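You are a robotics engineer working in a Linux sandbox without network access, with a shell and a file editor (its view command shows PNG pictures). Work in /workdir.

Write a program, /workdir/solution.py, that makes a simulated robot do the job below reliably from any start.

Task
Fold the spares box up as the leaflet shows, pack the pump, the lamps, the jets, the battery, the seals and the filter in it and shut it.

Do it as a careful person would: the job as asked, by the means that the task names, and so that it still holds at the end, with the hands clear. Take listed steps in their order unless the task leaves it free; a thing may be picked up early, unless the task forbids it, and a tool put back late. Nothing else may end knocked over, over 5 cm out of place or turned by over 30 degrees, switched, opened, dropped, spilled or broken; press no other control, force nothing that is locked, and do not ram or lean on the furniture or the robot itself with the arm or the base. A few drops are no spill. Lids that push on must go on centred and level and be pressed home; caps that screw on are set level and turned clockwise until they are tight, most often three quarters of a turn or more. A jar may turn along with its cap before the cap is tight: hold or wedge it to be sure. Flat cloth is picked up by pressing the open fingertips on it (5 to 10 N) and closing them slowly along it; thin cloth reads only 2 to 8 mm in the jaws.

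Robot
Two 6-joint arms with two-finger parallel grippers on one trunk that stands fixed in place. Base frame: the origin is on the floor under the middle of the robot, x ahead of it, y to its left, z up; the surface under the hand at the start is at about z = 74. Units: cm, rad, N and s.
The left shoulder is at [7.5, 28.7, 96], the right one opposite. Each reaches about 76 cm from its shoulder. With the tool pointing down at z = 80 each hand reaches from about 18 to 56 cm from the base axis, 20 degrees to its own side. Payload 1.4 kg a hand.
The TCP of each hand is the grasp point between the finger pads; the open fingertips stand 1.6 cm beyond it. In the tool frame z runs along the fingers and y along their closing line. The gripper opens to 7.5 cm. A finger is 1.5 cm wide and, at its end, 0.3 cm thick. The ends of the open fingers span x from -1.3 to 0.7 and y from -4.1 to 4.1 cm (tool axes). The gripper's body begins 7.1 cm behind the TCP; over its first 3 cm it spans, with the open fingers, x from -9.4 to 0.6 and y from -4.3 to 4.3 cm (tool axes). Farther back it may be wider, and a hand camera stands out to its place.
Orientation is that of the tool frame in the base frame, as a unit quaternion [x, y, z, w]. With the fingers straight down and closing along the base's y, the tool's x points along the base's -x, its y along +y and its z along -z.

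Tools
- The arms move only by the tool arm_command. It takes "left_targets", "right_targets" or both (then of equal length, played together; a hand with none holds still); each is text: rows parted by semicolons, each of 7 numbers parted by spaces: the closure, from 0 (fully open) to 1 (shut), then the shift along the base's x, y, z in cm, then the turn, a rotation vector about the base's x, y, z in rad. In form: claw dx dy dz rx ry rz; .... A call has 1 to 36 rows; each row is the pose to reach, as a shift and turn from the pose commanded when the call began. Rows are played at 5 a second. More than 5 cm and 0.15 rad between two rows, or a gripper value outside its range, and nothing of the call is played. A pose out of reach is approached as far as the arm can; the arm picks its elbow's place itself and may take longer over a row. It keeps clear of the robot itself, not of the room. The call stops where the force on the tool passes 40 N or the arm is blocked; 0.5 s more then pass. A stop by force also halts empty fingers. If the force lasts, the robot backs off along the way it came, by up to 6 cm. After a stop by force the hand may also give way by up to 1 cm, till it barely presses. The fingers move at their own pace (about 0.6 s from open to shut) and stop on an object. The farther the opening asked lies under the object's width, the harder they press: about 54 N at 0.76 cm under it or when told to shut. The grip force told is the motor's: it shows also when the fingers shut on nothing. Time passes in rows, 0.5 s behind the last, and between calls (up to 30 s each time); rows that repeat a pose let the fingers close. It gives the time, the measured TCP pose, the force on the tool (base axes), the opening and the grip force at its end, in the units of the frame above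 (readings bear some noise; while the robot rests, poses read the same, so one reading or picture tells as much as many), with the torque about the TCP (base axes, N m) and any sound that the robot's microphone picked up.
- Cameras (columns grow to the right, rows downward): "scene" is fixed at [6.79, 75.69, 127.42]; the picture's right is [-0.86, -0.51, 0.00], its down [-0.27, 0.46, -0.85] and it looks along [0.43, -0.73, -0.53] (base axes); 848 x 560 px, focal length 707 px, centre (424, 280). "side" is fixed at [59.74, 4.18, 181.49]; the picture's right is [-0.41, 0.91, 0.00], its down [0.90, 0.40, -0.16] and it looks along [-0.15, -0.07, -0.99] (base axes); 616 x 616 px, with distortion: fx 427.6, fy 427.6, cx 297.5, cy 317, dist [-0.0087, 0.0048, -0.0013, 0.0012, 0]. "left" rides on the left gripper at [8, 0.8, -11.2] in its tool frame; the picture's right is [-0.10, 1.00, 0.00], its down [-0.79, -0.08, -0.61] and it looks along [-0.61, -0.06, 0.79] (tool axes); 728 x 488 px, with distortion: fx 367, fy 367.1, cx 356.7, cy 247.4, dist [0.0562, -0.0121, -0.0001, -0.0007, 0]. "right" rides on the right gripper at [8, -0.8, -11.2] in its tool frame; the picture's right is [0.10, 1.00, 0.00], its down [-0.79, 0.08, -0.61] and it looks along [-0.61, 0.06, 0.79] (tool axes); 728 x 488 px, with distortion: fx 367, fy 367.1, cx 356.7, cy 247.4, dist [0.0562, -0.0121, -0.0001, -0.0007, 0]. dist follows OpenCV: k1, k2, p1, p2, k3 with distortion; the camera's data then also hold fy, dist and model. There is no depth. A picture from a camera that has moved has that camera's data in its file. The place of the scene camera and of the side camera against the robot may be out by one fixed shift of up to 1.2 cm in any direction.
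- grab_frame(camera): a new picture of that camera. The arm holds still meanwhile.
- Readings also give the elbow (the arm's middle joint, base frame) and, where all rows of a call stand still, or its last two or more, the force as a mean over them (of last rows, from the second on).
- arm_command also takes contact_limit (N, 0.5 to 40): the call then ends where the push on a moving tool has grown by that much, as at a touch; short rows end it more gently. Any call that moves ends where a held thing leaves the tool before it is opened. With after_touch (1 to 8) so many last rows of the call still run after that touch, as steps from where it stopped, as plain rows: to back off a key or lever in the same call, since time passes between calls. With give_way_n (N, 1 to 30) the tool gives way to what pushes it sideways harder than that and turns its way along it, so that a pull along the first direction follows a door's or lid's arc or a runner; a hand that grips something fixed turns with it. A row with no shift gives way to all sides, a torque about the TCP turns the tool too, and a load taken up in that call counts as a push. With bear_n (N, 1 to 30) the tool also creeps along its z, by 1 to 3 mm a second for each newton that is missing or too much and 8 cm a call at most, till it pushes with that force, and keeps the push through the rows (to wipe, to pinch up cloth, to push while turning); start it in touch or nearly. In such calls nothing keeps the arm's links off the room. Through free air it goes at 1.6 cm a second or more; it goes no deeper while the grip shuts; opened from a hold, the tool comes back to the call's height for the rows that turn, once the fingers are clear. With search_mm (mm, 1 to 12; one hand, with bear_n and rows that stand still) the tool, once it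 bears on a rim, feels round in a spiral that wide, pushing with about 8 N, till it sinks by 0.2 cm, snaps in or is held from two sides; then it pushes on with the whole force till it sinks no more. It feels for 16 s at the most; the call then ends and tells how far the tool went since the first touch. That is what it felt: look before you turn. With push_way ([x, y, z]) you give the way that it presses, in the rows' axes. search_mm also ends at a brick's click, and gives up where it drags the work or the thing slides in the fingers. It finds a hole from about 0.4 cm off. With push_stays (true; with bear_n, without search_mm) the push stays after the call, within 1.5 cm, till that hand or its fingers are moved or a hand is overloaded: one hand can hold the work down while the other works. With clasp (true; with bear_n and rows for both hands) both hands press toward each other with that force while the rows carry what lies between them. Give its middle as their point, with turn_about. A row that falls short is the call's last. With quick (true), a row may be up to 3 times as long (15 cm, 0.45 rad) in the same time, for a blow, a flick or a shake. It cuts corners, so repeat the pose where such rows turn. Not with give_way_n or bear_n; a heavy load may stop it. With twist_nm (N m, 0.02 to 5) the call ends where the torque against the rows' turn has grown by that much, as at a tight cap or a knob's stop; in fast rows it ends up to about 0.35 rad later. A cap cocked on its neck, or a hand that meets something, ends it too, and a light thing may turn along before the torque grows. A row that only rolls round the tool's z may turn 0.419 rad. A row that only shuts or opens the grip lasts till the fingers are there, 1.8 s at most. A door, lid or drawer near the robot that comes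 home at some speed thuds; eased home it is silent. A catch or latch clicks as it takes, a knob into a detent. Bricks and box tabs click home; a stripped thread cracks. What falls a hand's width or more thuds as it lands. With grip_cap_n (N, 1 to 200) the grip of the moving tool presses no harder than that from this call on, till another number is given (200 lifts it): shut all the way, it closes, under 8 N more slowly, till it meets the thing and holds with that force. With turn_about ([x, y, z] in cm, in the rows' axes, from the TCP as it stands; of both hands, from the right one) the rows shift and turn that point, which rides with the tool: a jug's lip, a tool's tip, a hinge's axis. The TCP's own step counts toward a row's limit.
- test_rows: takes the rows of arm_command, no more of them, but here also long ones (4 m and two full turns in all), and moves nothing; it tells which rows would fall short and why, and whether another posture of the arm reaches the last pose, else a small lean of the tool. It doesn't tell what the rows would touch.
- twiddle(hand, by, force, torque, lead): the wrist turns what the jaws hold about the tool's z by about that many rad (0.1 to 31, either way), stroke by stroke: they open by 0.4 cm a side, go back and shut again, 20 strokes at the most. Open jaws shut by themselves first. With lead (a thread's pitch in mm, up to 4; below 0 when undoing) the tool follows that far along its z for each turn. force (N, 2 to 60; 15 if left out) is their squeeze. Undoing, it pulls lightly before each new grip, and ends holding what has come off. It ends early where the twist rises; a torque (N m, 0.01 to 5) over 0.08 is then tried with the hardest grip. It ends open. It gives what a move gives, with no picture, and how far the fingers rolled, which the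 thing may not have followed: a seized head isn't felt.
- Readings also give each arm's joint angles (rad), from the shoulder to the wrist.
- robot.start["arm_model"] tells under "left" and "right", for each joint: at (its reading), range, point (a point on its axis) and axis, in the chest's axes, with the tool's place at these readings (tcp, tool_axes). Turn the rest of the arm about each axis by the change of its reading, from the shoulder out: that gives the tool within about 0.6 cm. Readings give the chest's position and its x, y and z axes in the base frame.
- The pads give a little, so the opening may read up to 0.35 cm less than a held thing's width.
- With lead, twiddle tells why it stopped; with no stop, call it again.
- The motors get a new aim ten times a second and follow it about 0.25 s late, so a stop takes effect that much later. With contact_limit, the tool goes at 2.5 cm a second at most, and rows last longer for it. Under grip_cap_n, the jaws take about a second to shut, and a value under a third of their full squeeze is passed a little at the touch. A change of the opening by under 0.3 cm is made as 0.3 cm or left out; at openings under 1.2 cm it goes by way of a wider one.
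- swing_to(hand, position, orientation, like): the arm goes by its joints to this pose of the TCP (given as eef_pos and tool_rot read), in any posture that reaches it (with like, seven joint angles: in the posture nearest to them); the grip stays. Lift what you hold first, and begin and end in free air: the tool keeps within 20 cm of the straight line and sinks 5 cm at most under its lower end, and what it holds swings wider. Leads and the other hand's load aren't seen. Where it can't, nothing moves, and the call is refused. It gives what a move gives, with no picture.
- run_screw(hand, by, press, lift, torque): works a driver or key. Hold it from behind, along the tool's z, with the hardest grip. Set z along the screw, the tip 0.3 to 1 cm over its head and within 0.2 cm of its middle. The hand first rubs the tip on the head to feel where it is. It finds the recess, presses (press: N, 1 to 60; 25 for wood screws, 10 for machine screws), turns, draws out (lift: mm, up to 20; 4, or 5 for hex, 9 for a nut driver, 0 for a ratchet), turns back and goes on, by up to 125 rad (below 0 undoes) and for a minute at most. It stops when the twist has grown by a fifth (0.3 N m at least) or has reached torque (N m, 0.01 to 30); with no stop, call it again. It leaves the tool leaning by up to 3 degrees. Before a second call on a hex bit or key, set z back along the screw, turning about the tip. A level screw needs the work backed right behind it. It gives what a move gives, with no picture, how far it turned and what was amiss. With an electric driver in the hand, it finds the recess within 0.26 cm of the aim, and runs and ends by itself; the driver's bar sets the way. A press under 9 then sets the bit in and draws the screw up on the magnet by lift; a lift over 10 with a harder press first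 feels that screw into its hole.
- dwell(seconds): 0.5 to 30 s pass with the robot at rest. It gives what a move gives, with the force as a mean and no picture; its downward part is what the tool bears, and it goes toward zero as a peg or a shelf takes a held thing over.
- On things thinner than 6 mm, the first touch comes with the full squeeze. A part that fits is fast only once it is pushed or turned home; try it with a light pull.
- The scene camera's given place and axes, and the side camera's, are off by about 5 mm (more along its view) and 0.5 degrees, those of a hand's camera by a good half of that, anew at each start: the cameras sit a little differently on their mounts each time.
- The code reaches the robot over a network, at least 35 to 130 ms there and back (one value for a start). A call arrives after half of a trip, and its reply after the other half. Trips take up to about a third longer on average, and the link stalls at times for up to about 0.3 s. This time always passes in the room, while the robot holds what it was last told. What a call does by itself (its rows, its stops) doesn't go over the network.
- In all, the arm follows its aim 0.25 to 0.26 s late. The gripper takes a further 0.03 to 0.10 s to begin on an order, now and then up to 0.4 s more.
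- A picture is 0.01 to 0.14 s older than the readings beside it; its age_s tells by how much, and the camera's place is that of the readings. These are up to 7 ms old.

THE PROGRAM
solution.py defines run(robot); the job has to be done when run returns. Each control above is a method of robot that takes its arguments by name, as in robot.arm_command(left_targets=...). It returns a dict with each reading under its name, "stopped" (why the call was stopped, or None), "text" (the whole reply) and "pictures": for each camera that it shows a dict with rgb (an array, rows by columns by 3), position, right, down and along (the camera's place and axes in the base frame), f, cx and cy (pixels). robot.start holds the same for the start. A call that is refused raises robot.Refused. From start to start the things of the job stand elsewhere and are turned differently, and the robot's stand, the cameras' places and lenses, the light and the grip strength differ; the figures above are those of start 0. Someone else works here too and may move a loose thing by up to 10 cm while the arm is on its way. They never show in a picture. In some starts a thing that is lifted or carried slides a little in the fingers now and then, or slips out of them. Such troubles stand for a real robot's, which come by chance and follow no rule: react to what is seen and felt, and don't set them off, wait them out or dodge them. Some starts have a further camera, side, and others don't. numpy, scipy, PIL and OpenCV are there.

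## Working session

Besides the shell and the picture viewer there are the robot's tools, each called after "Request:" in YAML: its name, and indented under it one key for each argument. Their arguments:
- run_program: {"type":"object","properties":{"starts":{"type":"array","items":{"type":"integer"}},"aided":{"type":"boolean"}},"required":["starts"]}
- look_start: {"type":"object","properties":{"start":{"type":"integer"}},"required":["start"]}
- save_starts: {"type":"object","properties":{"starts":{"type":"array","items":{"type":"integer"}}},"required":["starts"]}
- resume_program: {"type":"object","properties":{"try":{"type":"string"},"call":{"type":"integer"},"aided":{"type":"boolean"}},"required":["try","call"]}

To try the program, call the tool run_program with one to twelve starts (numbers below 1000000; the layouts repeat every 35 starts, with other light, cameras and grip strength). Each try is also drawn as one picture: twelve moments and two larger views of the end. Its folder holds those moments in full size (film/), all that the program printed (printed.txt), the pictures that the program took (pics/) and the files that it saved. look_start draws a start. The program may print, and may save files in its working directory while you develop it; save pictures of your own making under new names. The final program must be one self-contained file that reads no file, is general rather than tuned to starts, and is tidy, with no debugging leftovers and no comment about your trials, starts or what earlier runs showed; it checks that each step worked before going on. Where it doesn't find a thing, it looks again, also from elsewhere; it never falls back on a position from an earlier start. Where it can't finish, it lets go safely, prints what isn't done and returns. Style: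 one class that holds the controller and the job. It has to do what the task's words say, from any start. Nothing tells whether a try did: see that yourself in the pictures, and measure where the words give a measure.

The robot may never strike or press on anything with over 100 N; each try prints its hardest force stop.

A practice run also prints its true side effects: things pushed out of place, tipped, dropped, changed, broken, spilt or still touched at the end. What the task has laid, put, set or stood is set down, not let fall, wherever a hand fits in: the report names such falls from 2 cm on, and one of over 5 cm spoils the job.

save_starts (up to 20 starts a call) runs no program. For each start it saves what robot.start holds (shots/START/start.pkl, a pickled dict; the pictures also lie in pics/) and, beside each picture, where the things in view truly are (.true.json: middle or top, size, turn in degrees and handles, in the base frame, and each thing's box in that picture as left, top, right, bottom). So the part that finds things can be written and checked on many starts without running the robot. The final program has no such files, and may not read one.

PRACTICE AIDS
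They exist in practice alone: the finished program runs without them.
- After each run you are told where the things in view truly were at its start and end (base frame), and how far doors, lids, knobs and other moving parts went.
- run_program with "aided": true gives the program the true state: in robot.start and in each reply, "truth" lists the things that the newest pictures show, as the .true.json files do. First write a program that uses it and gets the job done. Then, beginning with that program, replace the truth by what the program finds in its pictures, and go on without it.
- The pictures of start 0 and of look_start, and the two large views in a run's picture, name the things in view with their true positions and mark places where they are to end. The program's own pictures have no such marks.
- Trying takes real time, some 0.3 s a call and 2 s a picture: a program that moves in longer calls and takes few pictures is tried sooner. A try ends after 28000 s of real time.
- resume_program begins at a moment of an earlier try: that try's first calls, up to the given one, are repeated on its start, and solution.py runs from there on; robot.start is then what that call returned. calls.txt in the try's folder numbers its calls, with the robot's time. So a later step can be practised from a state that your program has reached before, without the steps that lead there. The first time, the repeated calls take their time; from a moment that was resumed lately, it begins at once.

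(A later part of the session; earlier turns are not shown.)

Request:
run_program:
  starts: [17,18,19,23,24,25,27,28,29,30,33,12]
  aided: true

```text
start 17: the program ran to its end; ended at 1225 s after 646 calls; force stops 0; side effects: none; picture: runs/110_start17/film.png
truly, at the start (base frame, cm): spares box middle [41.9, -5.8, 74.1], turned -19.0 degrees; pump middle [36.8, 35.2, 75.0], turned -26.0 degrees; spares box inside top [42.0, -5.7, 74.3], turned -19.0 degrees; lamps middle [50.4, 42.3, 74.8], turned 179.0 degrees; jets middle [59.7, 35.9, 74.9], turned 48.0 degrees; battery middle [69.6, -20.6, 75.0], turned 163.0 degrees; seals middle [52.0, -43.8, 74.8], turned -5.0 degrees; filter middle [34.7, -36.3, 75.0], turned -122.0 degrees; spares box inner wall middle [36.5, -21.7, 74.1], turned to -0.0 degrees (shut 90.0, open 0.0); spares box left lid wing middle [37.7, 18.3, 74.1], turned to 0.0 degrees (shut 90.0, open 0.0); spares box lid flap middle [51.9, 23.5, 74.1], turned to 0.0 degrees (shut 90.0, open 0.0); spares box wall top middle [37.4, -18.9, 74.1], turned to -0.0 degrees (shut 90.0, open 0.0); spares box front wall middle [38.4, -16.1, 74.1], turned to -0.0 degrees (shut 90.0, open 0.0); spares box right front ear middle [50.5, -20.2, 74.1], turned to -0.0 degrees (shut 90.0, open 0.0)
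truly, at the end (base frame, cm): spares box middle [38.9, -1.0, 74.1], turned -5.0 degrees; pump middle [34.2, 3.7, 75.3], turned -5.0 degrees; spares box inside top [38.9, -0.8, 74.3], turned -5.0 degrees; lamps middle [40.3, 2.7, 75.1], turned 85.0 degrees; jets middle [45.2, 2.1, 75.2], turned -94.0 degrees; battery middle [33.6, -2.1, 75.3], turned -95.0 degrees; seals middle [38.8, -5.0, 75.1], turned 85.0 degrees; spares box wall top middle [38.2, -8.8, 79.5], turned to 85.8 degrees (shut 90.0, open 0.0); spares box left front ear middle [31.0, -8.2, 76.8], turned to 89.6 degrees (shut 90.0, open 0.0); spares box front wall middle [38.2, -9.2, 76.8], turned to 89.5 degrees (shut 90.0, open 0.0); spares box inner wall middle [38.2, -8.5, 76.9], turned to 93.4 degrees (shut 90.0, open 0.0); spares box left back ear middle [32.3, 7.4, 76.8], turned to 89.5 degrees (shut 90.0, open 0.0); spares box lid flap middle [38.3, -8.0, 76.6], turned to 85.1 degrees (shut 90.0, open 0.0); spares box back wall middle [39.5, 7.2, 76.8], turned to 87.7 degrees (shut 90.0, open 0.0); spares box right front ear middle [45.4, -9.4, 76.8], turned to 89.6 degrees (shut 90.0, open 0.0); spares box lid middle [38.9, -0.3, 79.1], turned to 94.7 degrees (shut 90.0, open 0.0)
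truly, parts that move: spares box inner wall turns from 90 (shut) to 0 (open) degrees: -0 at the start, -0.2 to 108 on the way, 93.4 at the end; spares box left lid wing turns from 90 (shut) to 0 (open) degrees: 0 at the start, 0 to 146.1 on the way, 88.1 at the end; spares box lid flap turns from 90 (shut) to 0 (open) degrees: 0 at the start, -0.1 to 123.7 on the way, 85.1 at the end; spares box wall top turns from 90 (shut) to 0 (open) degrees: -0 at the start, -0.2 to 97 on the way, 85.8 at the end; spares box front wall turns from 90 (shut) to 0 (open) degrees: -0 at the start, -0 to 90.5 on the way, 89.5 at the end; spares box right front ear turns from 90 (shut) to 0 (open) degrees: -0 at the start, -23.2 to 152.2 on the way, 89.6 at the end; spares box left front ear turns from 90 (shut) to 0 (open) degrees: -0 at the start, -17.1 to 152.9 on the way, 89.6 at the end; spares box left back ear turns from 90 (shut) to 0 (open) degrees: 0 at the start, -17.3 to 152.6 on the way, 89.5 at the end

start 18: the simulator could not run this start; take another

start 19: the program ran to its end; ended at 1495 s after 798 calls; force stops 3, the hardest at 48 N; side effects: none; picture: runs/110_start19/film.png
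truly, at the start (base frame, cm): spares box middle [42.6, -10.4, 74.1], turned -16.0 degrees; pump middle [72.3, 32.6, 75.0], turned -159.0 degrees; spares box inside top [42.6, -10.2, 74.3], turned -16.0 degrees; lamps middle [29.0, 15.9, 74.8], turned -52.0 degrees; jets middle [40.4, 43.3, 74.9], turned -116.0 degrees; battery middle [53.9, -40.6, 75.0], turned 31.0 degrees; seals middle [28.5, -33.2, 74.8], turned 132.0 degrees; filter middle [52.6, -33.2, 75.0], turned -109.0 degrees; spares box inner wall middle [37.9, -26.4, 74.1], turned to -0.0 degrees (shut 90.0, open 0.0); spares box wall top middle [38.7, -23.6, 74.1], turned to -0.0 degrees (shut 90.0, open 0.0); spares box lid flap middle [51.3, 19.4, 74.1], turned to 0.0 degrees (shut 90.0, open 0.0); spares box left lid wing middle [37.4, 13.5, 74.1], turned to 0.0 degrees (shut 90.0, open 0.0); spares box front wall middle [39.5, -20.8, 74.1], turned to -0.0 degrees (shut 90.0, open 0.0); spares box left front ear middle [27.3, -17.1, 74.1], turned to -0.0 degrees (shut 90.0, open 0.0); spares box right front ear middle [51.8, -24.3, 74.1], turned to -0.0 degrees (shut 90.0, open 0.0)
truly, at the end (base frame, cm): spares box middle [41.2, -0.1, 74.1], turned -5.0 degrees; pump middle [36.8, 4.7, 75.3], turned 176.0 degrees; spares box inside top [41.2, 0.0, 74.3], turned -5.0 degrees; lamps middle [42.8, 3.7, 75.1], turned -94.0 degrees; battery middle [35.5, -2.0, 75.3], turned 85.0 degrees; seals middle [41.3, -3.6, 75.1], turned -95.0 degrees; filter middle [46.6, -4.7, 75.3], turned -95.0 degrees; spares box wall top middle [40.5, -7.9, 79.5], turned to 83.1 degrees (shut 90.0, open 0.0); spares box left back ear middle [34.7, 8.3, 76.8], turned to 89.5 degrees (shut 90.0, open 0.0); spares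 box left front ear middle [33.3, -7.3, 76.8], turned to 89.6 degrees (shut 90.0, open 0.0); spares box front wall middle [40.5, -8.3, 76.8], turned to 89.5 degrees (shut 90.0, open 0.0); spares box inner wall middle [40.5, -7.6, 76.9], turned to 96.1 degrees (shut 90.0, open 0.0); spares box back wall middle [41.9, 8.1, 76.8], turned to 87.7 degrees (shut 90.0, open 0.0); spares box lid flap middle [40.6, -7.1, 76.6], turned to 85.1 degrees (shut 90.0, open 0.0); spares box right front ear middle [47.7, -8.6, 76.8], turned to 89.6 degrees (shut 90.0, open 0.0); spares box left lid wing middle [31.5, 1.2, 77.1], turned to 88.1 degrees (shut 90.0, open 0.0)
truly, parts that move: spares box inner wall turns from 90 (shut) to 0 (open) degrees: -0 at the start, -0.3 to 109.2 on the way, 96.1 at the end; spares box wall top turns from 90 (shut) to 0 (open) degrees: -0 at the start, -0.3 to 98.2 on the way, 83.1 at the end; spares box lid flap turns from 90 (shut) to 0 (open) degrees: 0 at the start, 0 to 129.8 on the way, 85.1 at the end; spares box left lid wing turns from 90 (shut) to 0 (open) degrees: 0 at the start, 0 to 145.4 on the way, 88.1 at the end; spares box front wall turns from 90 (shut) to 0 (open) degrees: -0 at the start, -0 to 90.6 on the way, 89.5 at the end; spares box left front ear turns from 90 (shut) to 0 (open) degrees: -0 at the start, -17 to 152.1 on the way, 89.6 at the end; spares box right front ear turns from 90 (shut) to 0 (open) degrees: -0 at the start, -26.4 to 152.6 on the way, 89.6 at the end; spares box left side turns from 90 (shut) to 0 (open) degrees: 0 at the start, 0 to 143.8 on the way, 89.7 at the end

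start 23: the simulator could not run this start; take another

start 24: the program ran to its end; ended at 1331 s after 691 calls; force stops 2, the hardest at 40 N; side effects: none; picture: runs/110_start24/film.png
truly, at the start (base frame, cm): spares box middle [35.7, 10.1, 74.1], turned 2.0 degrees; pump middle [61.3, 39.1, 75.0], turned 53.0 degrees; spares box inside top [35.7, 10.2, 74.3], turned 2.0 degrees; lamps middle [48.2, 44.6, 74.8], turned -114.0 degrees; jets middle [29.4, 52.4, 74.9], turned 135.0 degrees; battery middle [32.9, -22.3, 75.0], turned 42.0 degrees; seals middle [64.1, -27.1, 74.8], turned -7.0 degrees; filter middle [41.0, -27.0, 75.0], turned 166.0 degrees; spares box inner wall middle [36.4, -6.7, 74.1], turned to -0.0 degrees (shut 90.0, open 0.0); spares box wall top middle [36.3, -3.7, 74.1], turned to -0.0 degrees (shut 90.0, open 0.0); spares box front wall middle [36.2, -0.8, 74.1], turned to -0.0 degrees (shut 90.0, open 0.0); spares box left front ear middle [23.4, -1.2, 74.1], turned to -0.0 degrees (shut 90.0, open 0.0); spares box right front ear middle [49.0, -0.2, 74.1], turned to -0.0 degrees (shut 90.0, open 0.0); spares box left back ear middle [22.5, 20.3, 74.1], turned to 0.0 degrees (shut 90.0, open 0.0); spares box back wall middle [35.3, 20.9, 74.1], turned to -0.0 degrees (shut 90.0, open 0.0); spares box left side middle [22.9, 9.5, 74.1], turned to 0.0 degrees (shut 90.0, open 0.0)
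truly, at the end (base frame, cm): spares box middle [39.4, -0.3, 74.1], turned -4.0 degrees; spares box inside top [39.4, -0.2, 74.3], turned -4.0 degrees; jets middle [45.6, 3.3, 75.2], turned -95.0 degrees; battery middle [34.0, -2.5, 75.3], turned 87.0 degrees; seals middle [39.7, -3.5, 75.1], turned 85.0 degrees; filter middle [44.8, -4.5, 75.3], turned -94.0 degrees; spares box wall top middle [38.8, -8.2, 79.5], turned to 85.6 degrees (shut 90.0, open 0.0); spares box left front ear middle [31.6, -7.7, 76.8], turned to 89.6 degrees (shut 90.0, open 0.0); spares box front wall middle [38.8, -8.5, 76.8], turned to 89.5 degrees (shut 90.0, open 0.0); spares box inner wall middle [38.9, -7.8, 76.9], turned to 93.6 degrees (shut 90.0, open 0.0); spares box left back ear middle [32.7, 8.0, 76.8], turned to 89.5 degrees (shut 90.0, open 0.0); spares box lid flap middle [38.9, -7.3, 76.6], turned to 85.0 degrees (shut 90.0, open 0.0); spares box back wall middle [39.9, 7.9, 76.8], turned to 87.7 degrees (shut 90.0, open 0.0); spares box right front ear middle [46.0, -8.6, 76.8], turned to 89.6 degrees (shut 90.0, open 0.0); spares box right back ear middle [47.1, 7.0, 76.8], turned to 89.5 degrees (shut 90.0, open 0.0); spares box lid middle [39.4, 0.4, 79.1], turned to 94.7 degrees (shut 90.0, open 0.0)
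truly, parts that move: spares box inner wall turns from 90 (shut) to 0 (open) degrees: -0 at the start, -0.5 to 110.8 on the way, 93.6 at the end; spares box wall top turns from 90 (shut) to 0 (open) degrees: -0 at the start, -0.4 to 97.3 on the way, 85.6 at the end; spares box front wall turns from 90 (shut) to 0 (open) degrees: -0 at the start, -0 to 90.5 on the way, 89.5 at the end; spares box left front ear turns from 90 (shut) to 0 (open) degrees: -0 at the start, -17.9 to 152.7 on the way, 89.6 at the end; spares box right front ear turns from 90 (shut) to 0 (open) degrees: -0 at the start, -27.8 to 151.8 on the way, 89.6 at the end; spares box left back ear turns from 90 (shut) to 0 (open) degrees: 0 at the start, -18.1 to 152.4 on the way, 89.5 at the end; spares box back wall turns from 90 (shut) to 0 (open) degrees: -0 at the start, -1.8 to 90.5 on the way, 87.7 at the end; spares box left side turns from 90 (shut) to 0 (open) degrees: 0 at the start, 0 to 144.1 on the way, 90.1 at the end

start 25: the program ran to its end; ended at 1251 s after 640 calls; force stops 1, the hardest at 40 N; side effects: none; picture: runs/110_start25/film.png
truly, at the start (base frame, cm): spares box middle [41.5, -1.1, 74.1], turned -1.0 degrees; pump middle [51.7, 45.3, 75.0], turned 50.0 degrees; spares box inside top [41.5, -1.0, 74.3], turned -1.0 degrees; lamps middle [40.7, 47.0, 74.8], turned 178.0 degrees; jets middle [28.8, 45.8, 74.9], turned -55.0 degrees; battery middle [51.6, -34.9, 75.0], turned 143.0 degrees; seals middle [71.5, -10.6, 74.8], turned -46.0 degrees; filter middle [60.3, -30.4, 75.0], turned -161.0 degrees; spares box lid flap middle [42.1, 29.8, 74.1], turned to 0.0 degrees (shut 90.0, open 0.0); spares box lid middle [41.9, 20.0, 74.1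], turned to 0.0 degrees (shut 90.0, open 0.0); spares box left lid wing middle [30.2, 20.6, 74.1], turned to 0.0 degrees (shut 90.0, open 0.0); spares box right lid wing middle [53.6, 20.1, 74.1], turned to 0.0 degrees (shut 90.0, open 0.0); spares box back wall middle [41.7, 9.7, 74.1], turned to -0.0 degrees (shut 90.0, open 0.0); spares box left back ear middle [28.9, 9.9, 74.1], turned to 0.0 degrees (shut 90.0, open 0.0); spares box right back ear middle [54.5, 9.3, 74.1], turned to 0.0 degrees (shut 90.0, open 0.0); spares box left side middle [28.6, -0.9, 74.1], turned to 0.0 degrees (shut 90.0, open 0.0)
truly, at the end (base frame, cm): spares box middle [38.6, 0.2, 74.1], turned -4.0 degrees; pump middle [33.9, 5.0, 75.3], turned -4.0 degrees; spares box inside top [38.6, 0.3, 74.3], turned -4.0 degrees; lamps middle [40.1, 4.2, 75.1], turned 86.0 degrees; jets middle [44.9, 3.8, 75.2], turned 86.0 degrees; seals middle [38.9, -3.2, 75.1], turned -94.0 degrees; filter middle [44.2, -3.4, 75.3], turned -94.0 degrees; spares box wall top middle [38.0, -7.7, 79.5], turned to 85.9 degrees (shut 90.0, open 0.0); spares box left back ear middle [32.0, 8.5, 76.8], turned to 89.5 degrees (shut 90.0, open 0.0); spares box left front ear middle [30.8, -7.1, 76.8], turned to 89.6 degrees (shut 90.0, open 0.0); spares box front wall middle [38.0, -8.0, 76.8], turned to 89.5 degrees (shut 90.0, open 0.0); spares box back wall middle [39.2, 8.4, 76.8], turned to 87.7 degrees (shut 90.0, open 0.0); spares box inner wall middle [38.1, -7.3, 76.9], turned to 93.3 degrees (shut 90.0, open 0.0); spares box lid flap middle [38.1, -6.8, 76.6], turned to 85.0 degrees (shut 90.0, open 0.0); spares box right front ear middle [45.2, -8.2, 76.8], turned to 89.6 degrees (shut 90.0, open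 0.0); spares box right back ear middle [46.4, 7.5, 76.8], turned to 89.5 degrees (shut 90.0, open 0.0)
truly, parts that move: spares box lid flap turns from 90 (shut) to 0 (open) degrees: 0 at the start, -0.1 to 109.5 on the way, 85 at the end; spares box lid turns from 90 (shut) to 0 (open) degrees: 0 at the start, -0.6 to 94.8 on the way, 94.7 at the end; spares box left lid wing turns from 90 (shut) to 0 (open) degrees: 0 at the start, 0 to 149.3 on the way, 88.1 at the end; spares box right lid wing turns from 90 (shut) to 0 (open) degrees: 0 at the start, 0 to 149.7 on the way, 88.3 at the end; spares box back wall turns from 90 (shut) to 0 (open) degrees: -0 at the start, -4.4 to 90.5 on the way, 87.7 at the end; spares box left back ear turns from 90 (shut) to 0 (open) degrees: 0 at the start, -12.6 to 152.8 on the way, 89.5 at the end; spares box right back ear turns from 90 (shut) to 0 (open) degrees: 0 at the start, -27.2 to 151.5 on the way, 89.5 at the end; spares box left side turns from 90 (shut) to 0 (open) degrees: 0 at the start, 0 to 142 on the way, 89.7 at the end

start 27: the program ran to its end; ended at 1326 s after 700 calls; force stops 2, the hardest at 40 N; side effects: none; picture: runs/110_start27/film.png
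truly, at the start (base frame, cm): spares box middle [40.5, -14.6, 74.1], turned -13.0 degrees; pump middle [29.5, 28.7, 75.0], turned -178.0 degrees; spares box inside top [40.5, -14.4, 74.3], turned -13.0 degrees; lamps middle [35.3, 21.1, 74.8], turned 67.0 degrees; jets middle [56.4, 26.3, 74.9], turned -164.0 degrees; battery middle [61.2, -35.6, 75.0], turned 168.0 degrees; seals middle [47.1, -55.2, 74.8], turned -27.0 degrees; filter middle [50.4, -47.2, 75.0], turned -107.0 degrees; spares box inner wall middle [36.8, -30.9, 74.1], turned to -0.0 degrees (shut 90.0, open 0.0); spares box lid flap middle [47.3, 15.6, 74.1], turned to 0.0 degrees (shut 90.0, open 0.0); spares box wall top middle [37.5, -28.1, 74.1], turned to -0.0 degrees (shut 90.0, open 0.0); spares box left front ear middle [25.7, -22.3, 74.1], turned to -0.0 degrees (shut 90.0, open 0.0); spares box front wall middle [38.1, -25.1, 74.1], turned to -0.0 degrees (shut 90.0, open 0.0); spares box left lid wing middle [33.8, 8.9, 74.1], turned to 0.0 degrees (shut 90.0, open 0.0); spares box lid middle [45.2, 6.0, 74.1], turned to 0.0 degrees (shut 90.0, open 0.0)
truly, at the end (base frame, cm): spares box middle [39.9, -0.2, 74.1], turned -5.0 degrees; pump middle [35.7, 4.9, 75.3], turned -3.0 degrees; spares box inside top [39.9, 0.0, 74.3], turned -5.0 degrees; lamps middle [41.3, 3.3, 75.1], turned -94.0 degrees; jets middle [46.4, 2.7, 75.2], turned 86.0 degrees; battery middle [34.5, -2.5, 75.3], turned -95.0 degrees; seals middle [40.1, -4.7, 75.1], turned 85.0 degrees; spares box wall top middle [39.2, -8.0, 79.5], turned to 86.0 degrees (shut 90.0, open 0.0); spares box left front ear middle [32.0, -7.4, 76.8], turned to 89.6 degrees (shut 90.0, open 0.0); spares box left back ear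 middle [33.3, 8.2, 76.8], turned to 89.5 degrees (shut 90.0, open 0.0); spares box front wall middle [39.2, -8.4, 76.8], turned to 89.5 degrees (shut 90.0, open 0.0); spares box inner wall middle [39.3, -7.7, 76.9], turned to 93.3 degrees (shut 90.0, open 0.0); spares box lid flap middle [39.3, -7.2, 76.6], turned to 85.1 degrees (shut 90.0, open 0.0); spares box back wall middle [40.5, 8.0, 76.8], turned to 87.7 degrees (shut 90.0, open 0.0); spares box right front ear middle [46.4, -8.6, 76.8], turned to 89.6 degrees (shut 90.0, open 0.0); spares box right back ear middle [47.7, 7.0, 76.8], turned to 89.5 degrees (shut 90.0, open 0.0)
truly, parts that move: spares box inner wall turns from 90 (shut) to 0 (open) degrees: -0 at the start, -0.5 to 108.9 on the way, 93.3 at the end; spares box lid flap turns from 90 (shut) to 0 (open) degrees: 0 at the start, -0.1 to 117.2 on the way, 85.1 at the end; spares box wall top turns from 90 (shut) to 0 (open) degrees: -0 at the start, -0.3 to 97.2 on the way, 86 at the end; spares box left front ear turns from 90 (shut) to 0 (open) degrees: -0 at the start, -18.1 to 152.4 on the way, 89.6 at the end; spares box front wall turns from 90 (shut) to 0 (open) degrees: -0 at the start, -0 to 90.5 on the way, 89.5 at the end; spares box left lid wing turns from 90 (shut) to 0 (open) degrees: 0 at the start, 0 to 149.5 on the way, 88.4 at the end; spares box lid turns from 90 (shut) to 0 (open) degrees: 0 at the start, -0.6 to 94.7 on the way, 94.7 at the end; spares box left side turns from 90 (shut) to 0 (open) degrees: 0 at the start, 0 to 144.2 on the way, 89.9 at the end

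start 28: the program ran to its end; ended at 1315 s after 672 calls; force stops 0; side effects: none; picture: runs/110_start28/film.png
truly, at the start (base frame, cm): spares box middle [48.5, -13.8, 74.1], turned -8.0 degrees; pump middle [51.1, 41.8, 75.0], turned -170.0 degrees; spares box inside top [48.5, -13.7, 74.3], turned -8.0 degrees; lamps middle [71.3, 16.5, 74.8], turned 74.0 degrees; jets middle [40.2, 30.8, 74.9], turned 125.0 degrees; battery middle [55.4, -43.2, 75.0], turned -163.0 degrees; seals middle [42.0, -48.3, 74.8], turned -126.0 degrees; filter middle [31.5, -31.6, 75.0], turned 133.0 degrees; spares box left front ear middle [34.3, -22.6, 74.1], turned to -0.0 degrees (shut 90.0, open 0.0); spares box left side middle [35.8, -12.0, 74.1], turned to 0.0 degrees (shut 90.0, open 0.0); spares box front wall middle [46.9, -24.5, 74.1], turned to -0.0 degrees (shut 90.0, open 0.0); spares box wall top middle [46.5, -27.5, 74.1], turned to -0.0 degrees (shut 90.0, open 0.0); spares box inner wall middle [46.1, -30.4, 74.1], turned to -0.0 degrees (shut 90.0, open 0.0); spares box left back ear middle [37.4, -1.4, 74.1], turned to 0.0 degrees (shut 90.0, open 0.0); spares box back wall middle [50.1, -3.1, 74.1], turned to -0.0 degrees (shut 90.0, open 0.0); spares box right front ear middle [59.6, -26.3, 74.1], turned to -0.0 degrees (shut 90.0, open 0.0)
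truly, at the end (base frame, cm): spares box middle [39.0, -0.2, 74.1], turned -5.0 degrees; pump middle [34.4, 5.2, 75.3], turned -5.0 degrees; spares box inside top [39.0, 0.0, 74.3], turned -5.0 degrees; lamps middle [40.3, 3.8, 75.1], turned -95.0 degrees; jets middle [45.3, 3.6, 75.2], turned 85.0 degrees; filter middle [44.6, -4.1, 75.3], turned -95.0 degrees; spares box wall top middle [38.3, -8.0, 79.5], turned to 84.5 degrees (shut 90.0, open 0.0); spares box left front ear middle [31.1, -7.4, 76.8], turned to 89.6 degrees (shut 90.0, open 0.0); spares box left back ear middle [32.5, 8.3, 76.8], turned to 89.5 degrees (shut 90.0, open 0.0); spares box front wall middle [38.3, -8.3, 76.8], turned to 89.5 degrees (shut 90.0, open 0.0); spares box inner wall middle [38.3, -7.6, 76.9], turned to 94.7 degrees (shut 90.0, open 0.0); spares box lid flap middle [38.4, -7.2, 76.6], turned to 85.1 degrees (shut 90.0, open 0.0); spares box back wall middle [39.7, 8.1, 76.8], turned to 87.7 degrees (shut 90.0, open 0.0); spares box right front ear middle [45.5, -8.6, 76.8], turned to 89.6 degrees (shut 90.0, open 0.0); spares box right back ear middle [46.8, 7.0, 76.8], turned to 89.5 degrees (shut 90.0, open 0.0); spares box left lid wing middle [29.3, 1.1, 77.1], turned to 88.1 degrees (shut 90.0, open 0.0)
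truly, parts that move: spares box left front ear turns from 90 (shut) to 0 (open) degrees: -0 at the start, -17.7 to 152 on the way, 89.6 at the end; spares box left side turns from 90 (shut) to 0 (open) degrees: 0 at the start, 0 to 144 on the way, 89.7 at the end; spares box front wall turns from 90 (shut) to 0 (open) degrees: -0 at the start, -0 to 90.5 on the way, 89.5 at the end; spares box wall top turns from 90 (shut) to 0 (open) degrees: -0 at the start, -0.4 to 97.2 on the way, 84.5 at the end; spares box inner wall turns from 90 (shut) to 0 (open) degrees: -0 at the start, -0.5 to 109.7 on the way, 94.7 at the end; spares box left back ear turns from 90 (shut) to 0 (open) degrees: 0 at the start, -17.9 to 152.3 on the way, 89.5 at the end; spares box back wall turns from 90 (shut) to 0 (open) degrees: -0 at the start, -1.4 to 90.5 on the way, 87.7 at the end; spares box right front ear turns from 90 (shut) to 0 (open) degrees: -0 at the start, -27.8 to 151.1 on the way, 89.6 at the end

start 29: the program ran to its end; ended at 1345 s after 698 calls; force stops 0; side effects: none; picture: runs/110_start29/film.png
truly, at the start (base frame, cm): spares box middle [37.8, 4.5, 74.1], turned -30.0 degrees; pump middle [47.0, 53.0, 75.0], turned -147.0 degrees; spares box inside top [37.9, 4.6, 74.3], turned -30.0 degrees; lamps middle [57.6, 39.6, 74.8], turned -90.0 degrees; jets middle [34.3, 36.0, 74.9], turned -139.0 degrees; battery middle [33.1, -26.9, 75.0], turned -101.0 degrees; seals middle [24.9, -24.0, 74.8], turned 31.0 degrees; filter middle [58.7, -24.8, 75.0], turned 177.0 degrees; spares box wall top middle [31.0, -7.5, 74.1], turned to -0.0 degrees (shut 90.0, open 0.0); spares box front wall middle [32.5, -4.9, 74.1], turned to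 -0.0 degrees (shut 90.0, open 0.0); spares box inner wall middle [29.5, -10.1, 74.1], turned to -0.0 degrees (shut 90.0, open 0.0); spares box left front ear middle [21.4, 1.5, 74.1], turned to -0.0 degrees (shut 90.0, open 0.0); spares box left side middle [26.7, 10.8, 74.1], turned to 0.0 degrees (shut 90.0, open 0.0); spares box right front ear middle [43.6, -11.2, 74.1], turned to -0.0 degrees (shut 90.0, open 0.0); spares box right side middle [49.0, -1.9, 74.1], turned to 0.0 degrees (shut 90.0, open 0.0); spares box back wall middle [43.2, 13.9, 74.1], turned to -0.0 degrees (shut 90.0, open 0.0)
truly, at the end (base frame, cm): spares box middle [39.3, 0.1, 74.1], turned -4.0 degrees; pump middle [34.9, 5.3, 75.3], turned -4.0 degrees; spares box inside top [39.4, 0.2, 74.3], turned -4.0 degrees; lamps middle [40.9, 4.0, 75.1], turned -94.0 degrees; battery middle [33.9, -2.2, 75.3], turned -93.0 degrees; seals middle [39.4, -4.0, 75.1], turned 85.0 degrees; filter middle [45.1, -3.6, 75.3], turned -95.0 degrees; spares box wall top middle [38.8, -7.8, 79.5], turned to 86.5 degrees (shut 90.0, open 0.0); spares box left back ear middle [32.7, 8.4, 76.8], turned to 89.5 degrees (shut 90.0, open 0.0); spares box left front ear middle [31.6, -7.2, 76.8], turned to 89.6 degrees (shut 90.0, open 0.0); spares box front wall middle [38.7, -8.1, 76.8], turned to 89.5 degrees (shut 90.0, open 0.0); spares box inner wall middle [38.8, -7.4, 76.9], turned to 92.7 degrees (shut 90.0, open 0.0); spares box back wall middle [40.0, 8.3, 76.8], turned to 87.7 degrees (shut 90.0, open 0.0); spares box lid flap middle [38.8, -6.9, 76.6], turned to 85.0 degrees (shut 90.0, open 0.0); spares box right front ear middle [46.0, -8.3, 76.8], turned to 89.6 degrees (shut 90.0, open 0.0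); spares box right back ear middle [47.1, 7.3, 76.8], turned to 89.5 degrees (shut 90.0, open 0.0)
truly, parts that move: spares box wall top turns from 90 (shut) to 0 (open) degrees: -0 at the start, -0.2 to 97.1 on the way, 86.5 at the end; spares box front wall turns from 90 (shut) to 0 (open) degrees: -0 at the start, -0 to 90.4 on the way, 89.5 at the end; spares box inner wall turns from 90 (shut) to 0 (open) degrees: -0 at the start, -0.3 to 100.8 on the way, 92.7 at the end; spares box left front ear turns from 90 (shut) to 0 (open) degrees: -0 at the start, -18.2 to 152.2 on the way, 89.6 at the end; spares box left side turns from 90 (shut) to 0 (open) degrees: 0 at the start, 0 to 144.2 on the way, 90.3 at the end; spares box right front ear turns from 90 (shut) to 0 (open) degrees: -0 at the start, -27.8 to 150.4 on the way, 89.6 at the end; spares box right side turns from 90 (shut) to 0 (open) degrees: 0 at the start, 0 to 148.1 on the way, 90.2 at the end; spares box back wall turns from 90 (shut) to 0 (open) degrees: -0 at the start, -1.9 to 90.5 on the way, 87.7 at the end

start 30: the program ran to its end; ended at 1729 s after 953 calls; force stops 1, the hardest at 40 N; side effects: spares box flap is still touched; picture: runs/110_start30/film.png
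truly, at the start (base frame, cm): spares box middle [41.4, -13.3, 74.1], turned 3.0 degrees; pump middle [43.2, 42.6, 75.0], turned -45.0 degrees; spares box inside top [41.4, -13.2, 74.3], turned 3.0 degrees; lamps middle [43.3, 25.8, 74.8], turned 132.0 degrees; jets middle [56.1, 34.7, 74.9], turned -118.0 degrees; battery middle [44.1, -43.8, 75.0], turned -128.0 degrees; seals middle [27.8, -45.3, 74.8], turned 133.0 degrees; filter middle [58.8, -34.2, 75.0], turned -83.0 degrees; spares box left front ear middle [29.2, -24.7, 74.1], turned to -0.0 degrees (shut 90.0, open 0.0); spares box left side middle [28.6, -13.9, 74.1], turned to 0.0 degrees (shut 90.0, open 0.0); spares box front wall middle [42.0, -24.1, 74.1], turned to -0.0 degrees (shut 90.0, open 0.0); spares box wall top middle [42.1, -27.1, 74.1], turned to -0.0 degrees (shut 90.0, open 0.0); spares box inner wall middle [42.2, -30.1, 74.1], turned to -0.0 degrees (shut 90.0, open 0.0); spares box left back ear middle [28.1, -3.2, 74.1], turned to 0.0 degrees (shut 90.0, open 0.0); spares box back wall middle [40.9, -2.5, 74.1], turned to -0.0 degrees (shut 90.0, open 0.0); spares box right front ear middle [54.7, -23.5, 74.1], turned to -0.0 degrees (shut 90.0, open 0.0)
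truly, at the end (base frame, cm): spares box middle [38.6, -4.5, 74.1], turned -8.0 degrees; pump middle [34.9, 1.0, 75.3], turned 172.0 degrees; spares box inside top [38.6, -4.3, 74.3], turned -8.0 degrees; lamps middle [41.3, -0.4, 75.1], turned 79.0 degrees; jets middle [45.4, -2.6, 75.2], turned 81.0 degrees; battery middle [33.3, -5.4, 75.3], turned -97.0 degrees; seals middle [38.8, -7.6, 75.1], turned -97.0 degrees; filter middle [44.1, -8.8, 75.3], turned -97.0 degrees; spares box lid flap middle [40.6, 9.9, 94.6], turned to 57.7 degrees (shut 90.0, open 0.0); spares box lid middle [40.5, 9.1, 85.6], turned to 21.5 degrees (shut 90.0, open 0.0); spares box left lid wing middle [30.6, 8.6, 86.5], turned to 89.0 degrees (shut 90.0, open 0.0); spares box right lid wing middle [50.4, 5.9, 86.5], turned to 76.2 degrees (shut 90.0, open 0.0); spares box back wall middle [40.0, 5.2, 76.2], turned to 51.3 degrees (shut 90.0, open 0.0); spares box left back ear middle [32.6, 4.3, 76.8], turned to 89.1 degrees (shut 90.0, open 0.0); spares box right back ear middle [46.9, 2.4, 76.9], turned to 86.4 degrees (shut 90.0, open 0.0); spares box left side middle [28.6, -3.1, 76.8], turned to 89.9 degrees (shut 90.0, open 0.0)
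truly, parts that move: spares box left front ear turns from 90 (shut) to 0 (open) degrees: -0 at the start, -17.2 to 152.4 on the way, 89.6 at the end; spares box left side turns from 90 (shut) to 0 (open) degrees: 0 at the start, 0 to 143.8 on the way, 89.9 at the end; spares box front wall turns from 90 (shut) to 0 (open) degrees: -0 at the start, -0 to 90.6 on the way, 89.5 at the end; spares box wall top turns from 90 (shut) to 0 (open) degrees: -0 at the start, -0.3 to 98.3 on the way, 85.4 at the end; spares box inner wall turns from 90 (shut) to 0 (open) degrees: -0 at the start, -0.4 to 109.3 on the way, 93.8 at the end; spares box left back ear turns from 90 (shut) to 0 (open) degrees: 0 at the start, -17.4 to 152 on the way, 89.1 at the end; spares box back wall turns from 90 (shut) to 0 (open) degrees: -0 at the start, -1.4 to 90.8 on the way, 51.3 at the end; spares box right front ear turns from 90 (shut) to 0 (open) degrees: -0 at the start, -28.8 to 152.2 on the way, 89.9 at the end
Once more, since the lid doesn't stay shut.
~~~^^
  File "solution.py", line 1749, in shut_lid
    raise Unfinished("the lid doesn't stay shut")
<run_path>.Unfinished: the lid doesn't stay shut

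start 33: the program ran to its end; ended at 1461 s after 745 calls; force stops 2, the hardest at 40 N; side effects: none; picture: runs/110_start33/film.png
truly, at the start (base frame, cm): spares box middle [44.6, 10.4, 74.1], turned 169.0 degrees; pump middle [54.8, 40.3, 75.0], turned 55.0 degrees; spares box inside top [44.6, 10.2, 74.3], turned 169.0 degrees; lamps middle [50.7, 47.9, 74.8], turned 10.0 degrees; jets middle [41.2, 37.1, 74.9], turned -86.0 degrees; battery middle [36.1, -35.5, 75.0], turned -18.0 degrees; seals middle [33.1, -27.8, 74.8], turned 143.0 degrees; filter middle [58.4, -21.0, 75.0], turned 89.0 degrees; spares box right side middle [32.0, 12.8, 74.1], turned to 0.0 degrees (shut 90.0, open 0.0); spares box right front ear middle [34.1, 23.4, 74.1], turned to -0.0 degrees (shut 90.0, open 0.0); spares box right back ear middle [30.0, 2.2, 74.1], turned to 0.0 degrees (shut 90.0, open 0.0); spares box front wall middle [46.7, 21.0, 74.1], turned to -0.0 degrees (shut 90.0, open 0.0); spares box wall top middle [47.2, 23.9, 74.1], turned to -0.0 degrees (shut 90.0, open 0.0); spares box inner wall middle [47.8, 26.8, 74.1], turned to -0.0 degrees (shut 90.0, open 0.0); spares box back wall middle [42.6, -0.3, 74.1], turned to -0.0 degrees (shut 90.0, open 0.0); spares box lid flap middle [38.7, -20.0, 74.1], turned to 0.0 degrees (shut 90.0, open 0.0)
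truly, at the end (base frame, cm): spares box middle [39.9, 1.1, 74.1], turned -177.0 degrees; pump middle [34.6, 4.0, 75.3], turned 3.0 degrees; spares box inside top [40.0, 0.9, 74.3], turned -177.0 degrees; lamps middle [40.7, 4.1, 75.1], turned -86.0 degrees; jets middle [45.8, 4.2, 75.2], turned -86.0 degrees; seals middle [40.7, -3.1, 75.1], turned -87.0 degrees; filter middle [45.9, -2.8, 75.3], turned -88.0 degrees; spares box wall top middle [39.5, 8.9, 79.5], turned to 85.4 degrees (shut 90.0, open 0.0); spares box right front ear middle [32.3, 8.5, 76.8], turned to 89.6 degrees (shut 90.0, open 0.0); spares box right back ear middle [33.2, -7.2, 76.8], turned to 89.5 degrees (shut 90.0, open 0.0); spares box front wall middle [39.5, 9.2, 76.8], turned to 89.5 degrees (shut 90.0, open 0.0); spares box inner wall middle [39.5, 8.5, 76.9], turned to 93.8 degrees (shut 90.0, open 0.0); spares box lid flap middle [39.5, 8.1, 76.6], turned to 85.1 degrees (shut 90.0, open 0.0); spares box back wall middle [40.4, -7.2, 76.8], turned to 87.8 degrees (shut 90.0, open 0.0); spares box left front ear middle [46.7, 9.3, 76.8], turned to 89.6 degrees (shut 90.0, open 0.0); spares box left back ear middle [47.6, -6.4, 76.8], turned to 89.5 degrees (shut 90.0, open 0.0)
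truly, parts that move: spares box right side turns from 90 (shut) to 0 (open) degrees: 0 at the start, 0 to 144.8 on the way, 89.9 at the end; spares box right front ear turns from 90 (shut) to 0 (open) degrees: -0 at the start, -19.7 to 151.7 on the way, 89.6 at the end; spares box right back ear turns from 90 (shut) to 0 (open) degrees: 0 at the start, -20 to 153.5 on the way, 89.5 at the end; spares box front wall turns from 90 (shut) to 0 (open) degrees: -0 at the start, -0 to 90.5 on the way, 89.5 at the end; spares box wall top turns from 90 (shut) to 0 (open) degrees: -0 at the start, -0.4 to 97.1 on the way, 85.4 at the end; spares box inner wall turns from 90 (shut) to 0 (open) degrees: -0 at the start, -0.5 to 110.3 on the way, 93.8 at the end; spares box back wall turns from 90 (shut) to 0 (open) degrees: -0 at the start, -1.4 to 90.5 on the way, 87.8 at the end; spares box lid flap turns from 90 (shut) to 0 (open) degrees: 0 at the start, -0.1 to 132.9 on the way, 85.1 at the end
Once more, since a back ear doesn't stay in.

start 12: the program ran to its end; ended at 1678 s after 888 calls; force stops 2, the hardest at 40 N; side effects: none; picture: runs/110_start12/film.png
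truly, at the start (base frame, cm): spares box middle [49.8, 11.0, 74.1], turned 146.0 degrees; pump middle [32.4, 30.5, 75.0], turned -161.0 degrees; spares box inside top [49.7, 10.8, 74.3], turned 146.0 degrees; lamps middle [43.4, 38.9, 74.8], turned 114.0 degrees; jets middle [58.9, 39.9, 74.9], turned -109.0 degrees; battery middle [30.3, -27.4, 75.0], turned 12.0 degrees; seals middle [52.4, -27.1, 74.8], turned -141.0 degrees; filter middle [68.6, -27.0, 75.0], turned -96.0 degrees; spares box lid middle [37.9, -6.5, 74.1], turned to 0.0 degrees (shut 90.0, open 0.0); spares box lid flap middle [32.4, -14.7, 74.1], turned to 0.0 degrees (shut 90.0, open 0.0); spares box right lid wing middle [28.0, -0.2, 74.1], turned to 0.0 degrees (shut 90.0, open 0.0); spares box back wall middle [43.7, 2.0, 74.1], turned to -0.0 degrees (shut 90.0, open 0.0); spares box right side middle [39.2, 18.1, 74.1], turned to 0.0 degrees (shut 90.0, open 0.0); spares box left lid wing middle [47.5, -13.4, 74.1], turned to 0.0 degrees (shut 90.0, open 0.0); spares box right back ear middle [33.1, 9.2, 74.1], turned to 0.0 degrees (shut 90.0, open 0.0); spares box right front ear middle [45.2, 27.0, 74.1], turned to -0.0 degrees (shut 90.0, open 0.0)
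truly, at the end (base frame, cm): spares box middle [39.9, 0.9, 74.1], turned -176.0 degrees; pump middle [34.6, 4.0, 75.3], turned -175.0 degrees; lamps middle [40.7, 3.7, 75.1], turned 95.0 degrees; jets middle [45.7, 4.5, 75.2], turned -86.0 degrees; battery middle [34.8, -2.4, 75.3], turned 94.0 degrees; seals middle [40.7, -3.3, 75.1], turned -87.0 degrees; filter middle [46.1, -2.7, 75.3], turned -87.0 degrees; spares box wall top middle [39.3, 8.8, 79.5], turned to 85.5 degrees (shut 90.0, open 0.0); spares box front wall middle [39.3, 9.1, 76.8], turned to 89.5 degrees (shut 90.0, open 0.0); spares box right back ear middle [33.3, -7.4, 76.8], turned to 89.5 degrees (shut 90.0, open 0.0); spares box inner wall middle [39.4, 8.4, 76.9], turned to 93.7 degrees (shut 90.0, open 0.0); spares box lid flap middle [39.4, 7.9, 76.6], turned to 85.1 degrees (shut 90.0, open 0.0); spares box back wall middle [40.5, -7.3, 76.8], turned to 87.7 degrees (shut 90.0, open 0.0); spares box right side middle [29.8, 0.2, 76.8], turned to 89.7 degrees (shut 90.0, open 0.0); spares box lid middle [40.0, 0.2, 79.1], turned to 94.7 degrees (shut 90.0, open 0.0); spares box right lid wing middle [30.2, -0.2, 77.1], turned to 88.3 degrees (shut 90.0, open 0.0)
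truly, parts that move: spares box lid turns from 90 (shut) to 0 (open) degrees: 0 at the start, -0.7 to 94.7 on the way, 94.7 at the end; spares box lid flap turns from 90 (shut) to 0 (open) degrees: 0 at the start, -0.1 to 120.9 on the way, 85.1 at the end; spares box right lid wing turns from 90 (shut) to 0 (open) degrees: 0 at the start, 0 to 149.9 on the way, 88.3 at the end; spares box back wall turns from 90 (shut) to 0 (open) degrees: -0 at the start, -1.3 to 90.5 on the way, 87.7 at the end; spares box right side turns from 90 (shut) to 0 (open) degrees: 0 at the start, 0 to 145.6 on the way, 89.7 at the end; spares box left lid wing turns from 90 (shut) to 0 (open) degrees: 0 at the start, 0 to 150.1 on the way, 88.1 at the end; spares box right back ear turns from 90 (shut) to 0 (open) degrees: 0 at the start, -22.1 to 152.2 on the way, 89.5 at the end; spares box right front ear turns from 90 (shut) to 0 (open) degrees: -0 at the start, -21.9 to 152.5 on the way, 89.6 at the end
Once more, since a side doesn't stay up.
```

```bash
cd /workdir; python3 tools/sum.py 110
```

```text
# 110_start12 | 0@0: T 23.3 -69.6 53.2 m-1 box  50.17 -11.29 33.92 | 1@48: pu>T ba>T se>T | 2@85: p SL p p p p p p p p p p p 
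    ! withdraw: a side doesn't stay up
 p p p p p p p p p p p [STOP] b | 3@366: | 4@383: p p p p b | 5@448: | 6@467: t cy R (k, k) | 7@523: | 8@539: | 9@549: p p [STOP] p b cy | 10@608: p cy p p b | 11@671: p p L | 12@720: U | 13@734: pu | 14@749: la | 15@767: je | 16@782: ba | 17@798: se | 18@812: fi>T fi | 19@840: | 20@844: D U | 21@887:
# 110_start17 | 0@0: T 27.7 -71.6 64.8 m1 box 42.16 -5.51 -18.33 | 1@48: pu>T | 2@61: p SL p p b | 3@122: | 4@143: p p p p b | 5@206: | 6@225: t R (k, k) | 7@274: cy | 8@302: | 9@312: p p p b | 10@360: p p p b cy b | 11@428: p cy p L | 12@486: U | 13@500: pu | 14@515: la | 15@531: je | 16@549: ba | 17@567: se | 18@584: fi | 19@600: | 20@603: D U | 21@645:
# 110_start18 | 0@0: T 26.5 -53.2 69.2 m1 box 46.42 2.1  10.22 | 1@48: ba>T | 2@62: p SL
# 110_start19 | 0@0: T 20.9 -63.6 59.2 m1 box  40.71 -10.46 -16.5 | 1@48: la>T se>T fi>T | 2@87: p SL p p p p p p p p p p b | 3@245: | 4@263: p [STOP] p [STOP] p p b cy | 5@332: | 6@350: t R (k, k) | 7@394: | 8@410: | 9@420: p p p b b | 10@470: p p [STOP] p b cy b b | 11@548: p cy cy p L | 12@615: U | 13@629: pu>T pu | 14@661: la | 15@678: je | 16@693: ba | 17@712: se | 18@732: fi | 19@752: | 20@755: D U | 21@797:
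# 110_start23 | 0@0: T 23.3 -53.2 71.2 m1 box 47.64 -0.55 -2.77 | 1@48: pu>T ba>T
# 110_start24 | 0@0: T 17.7 -53.6 70.  m1 box 35.67 10.18 2.27 | 1@48: la>T ba>T | 2@73: p SL p p b | 3@138: | 4@155: p [STOP] p p p b cy b | 5@232: | 6@249: t R (k, k) | 7@299: | 8@315: | 9@325: p p p p b | 10@380: p [STOP] p p p b cy | 11@451: p cy p L | 12@511: U | 13@525: pu>T pu>T pu | 14@566: la | 15@582: je | 16@599: ba | 17@614: se | 18@631: fi | 19@645: | 20@648: D U | 21@690:
# 110_start25 | 0@0: T 22.9 -53.2 69.6 m1 box 41.65 -0.9  -1.21 | 1@48: | 2@48: p SL p p [STOP] b | 3@105: | 4@122: p p p b b | 5@184: | 6@203: t R (k, k) | 7@249: | 8@265: | 9@275: p [blk] p p b | 10@321: p p p b cy | 11@383: p cy p L | 12@448: U | 13@462: pu | 14@479: la | 15@495: je | 16@516: ba | 17@532: se>T se | 18@565: fi fi | 19@591: | 20@594: D U | 21@638:
# 110_start27 | 0@0: T 22.5 -68.4 54.4 m1 box  40.12 -14.78 -12.86 | 1@48: pu>T la>T je>T | 2@87: p SL p p p p p b cy | 3@189: | 4@206: p p p [STOP] b b | 5@266: | 6@283: t R (k, k) | 7@332: cy | 8@360: | 9@370: p p p b | 10@417: p [STOP] p p b cy b | 11@487: p cy p L | 12@544: U | 13@558: pu | 14@576: la | 15@590: je | 16@607: ba | 17@623: se | 18@641: fi | 19@655: | 20@658: D U | 21@699:
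# 110_start28 | 0@0: T 27.7 -68. 54.4 m1 box  48.64 -13.9  -8.36 | 1@48: la>T je>T fi>T | 2@88: p SL p p p b | 3@161: | 4@181: p p p p b | 5@240: | 6@257: t R (k, k) | 7@305: cy | 8@330: | 9@340: p p p b | 10@392: p p p b cy | 11@450: p cy p L | 12@511: U | 13@525: pu | 14@542: la | 15@560: je | 16@577: ba | 17@593: se | 18@608: fi | 19@624: | 20@627: D U | 21@671:
# 110_start29 | 0@0: T 17.7 -53.6 69.2 m1 box 37.82 4.23 -30.22 | 1@48: la>T je>T ba>T se>T | 2@97: p SL SL p p p b | 3@185: | 4@202: p p p b cy | 5@262: | 6@281: t R cy (k, k) | 7@334: cy | 8@364: | 9@374: p p p b | 10@419: p p p b cy | 11@479: p cy p L | 12@537: U | 13@551: pu | 14@568: la | 15@584: je | 16@602: ba | 17@618: se | 18@638: fi | 19@655: | 20@658: D U | 21@697:
# 110_start30 | 0@0: T 22.1 -64. 60.  m1 box  40.73 -13.15 2.72 | 1@48: la>T je>T fi>T s? | 2@93: p SL p p p b | 3@166: cy | 4@189: p p p [STOP] b | 5@240: | 6@258: t R (k, k) | 7@301: cy | 8@340: | 9@350: p p p b | 10@401: p p p p b cy b | 11@481: p cy p L L | 12@553: U | 13@567: pu | 14@584: la | 15@602: je>T je>T je | 16@646: ba | 17@663: se | 18@680: fi>T fi | 19@711: | 20@714: D U D U D U cy D U 
    ! withdraw: the lid doesn't stay shut
 D U cy D U D U cy D U 
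   <run_path>.Unfinished: the lid doesn't stay shut
# 110_start33 | 0@0: T 22.1 -71.6 71.2 m-1 box  44.22 -10.11 10.9 | 1@48: je>T ba>T se>T fi>T ba>T | 2@105: p SL p p b | 3@168: | 4@185: p p p p p p b | 5@268: | 6@285: t R (k, k) | 7@334: 
    ! withdraw: a back ear doesn't stay in
 | 8@393: | 9@404: p [STOP] p [STOP] p b cy | 10@465: p cy p p p p b | 11@545: p p L | 12@593: U | 13@607: pu | 14@627: la | 15@641: je | 16@655: ba | 17@670: se | 18@684: fi | 19@698: | 20@702: D U | 21@744:
```

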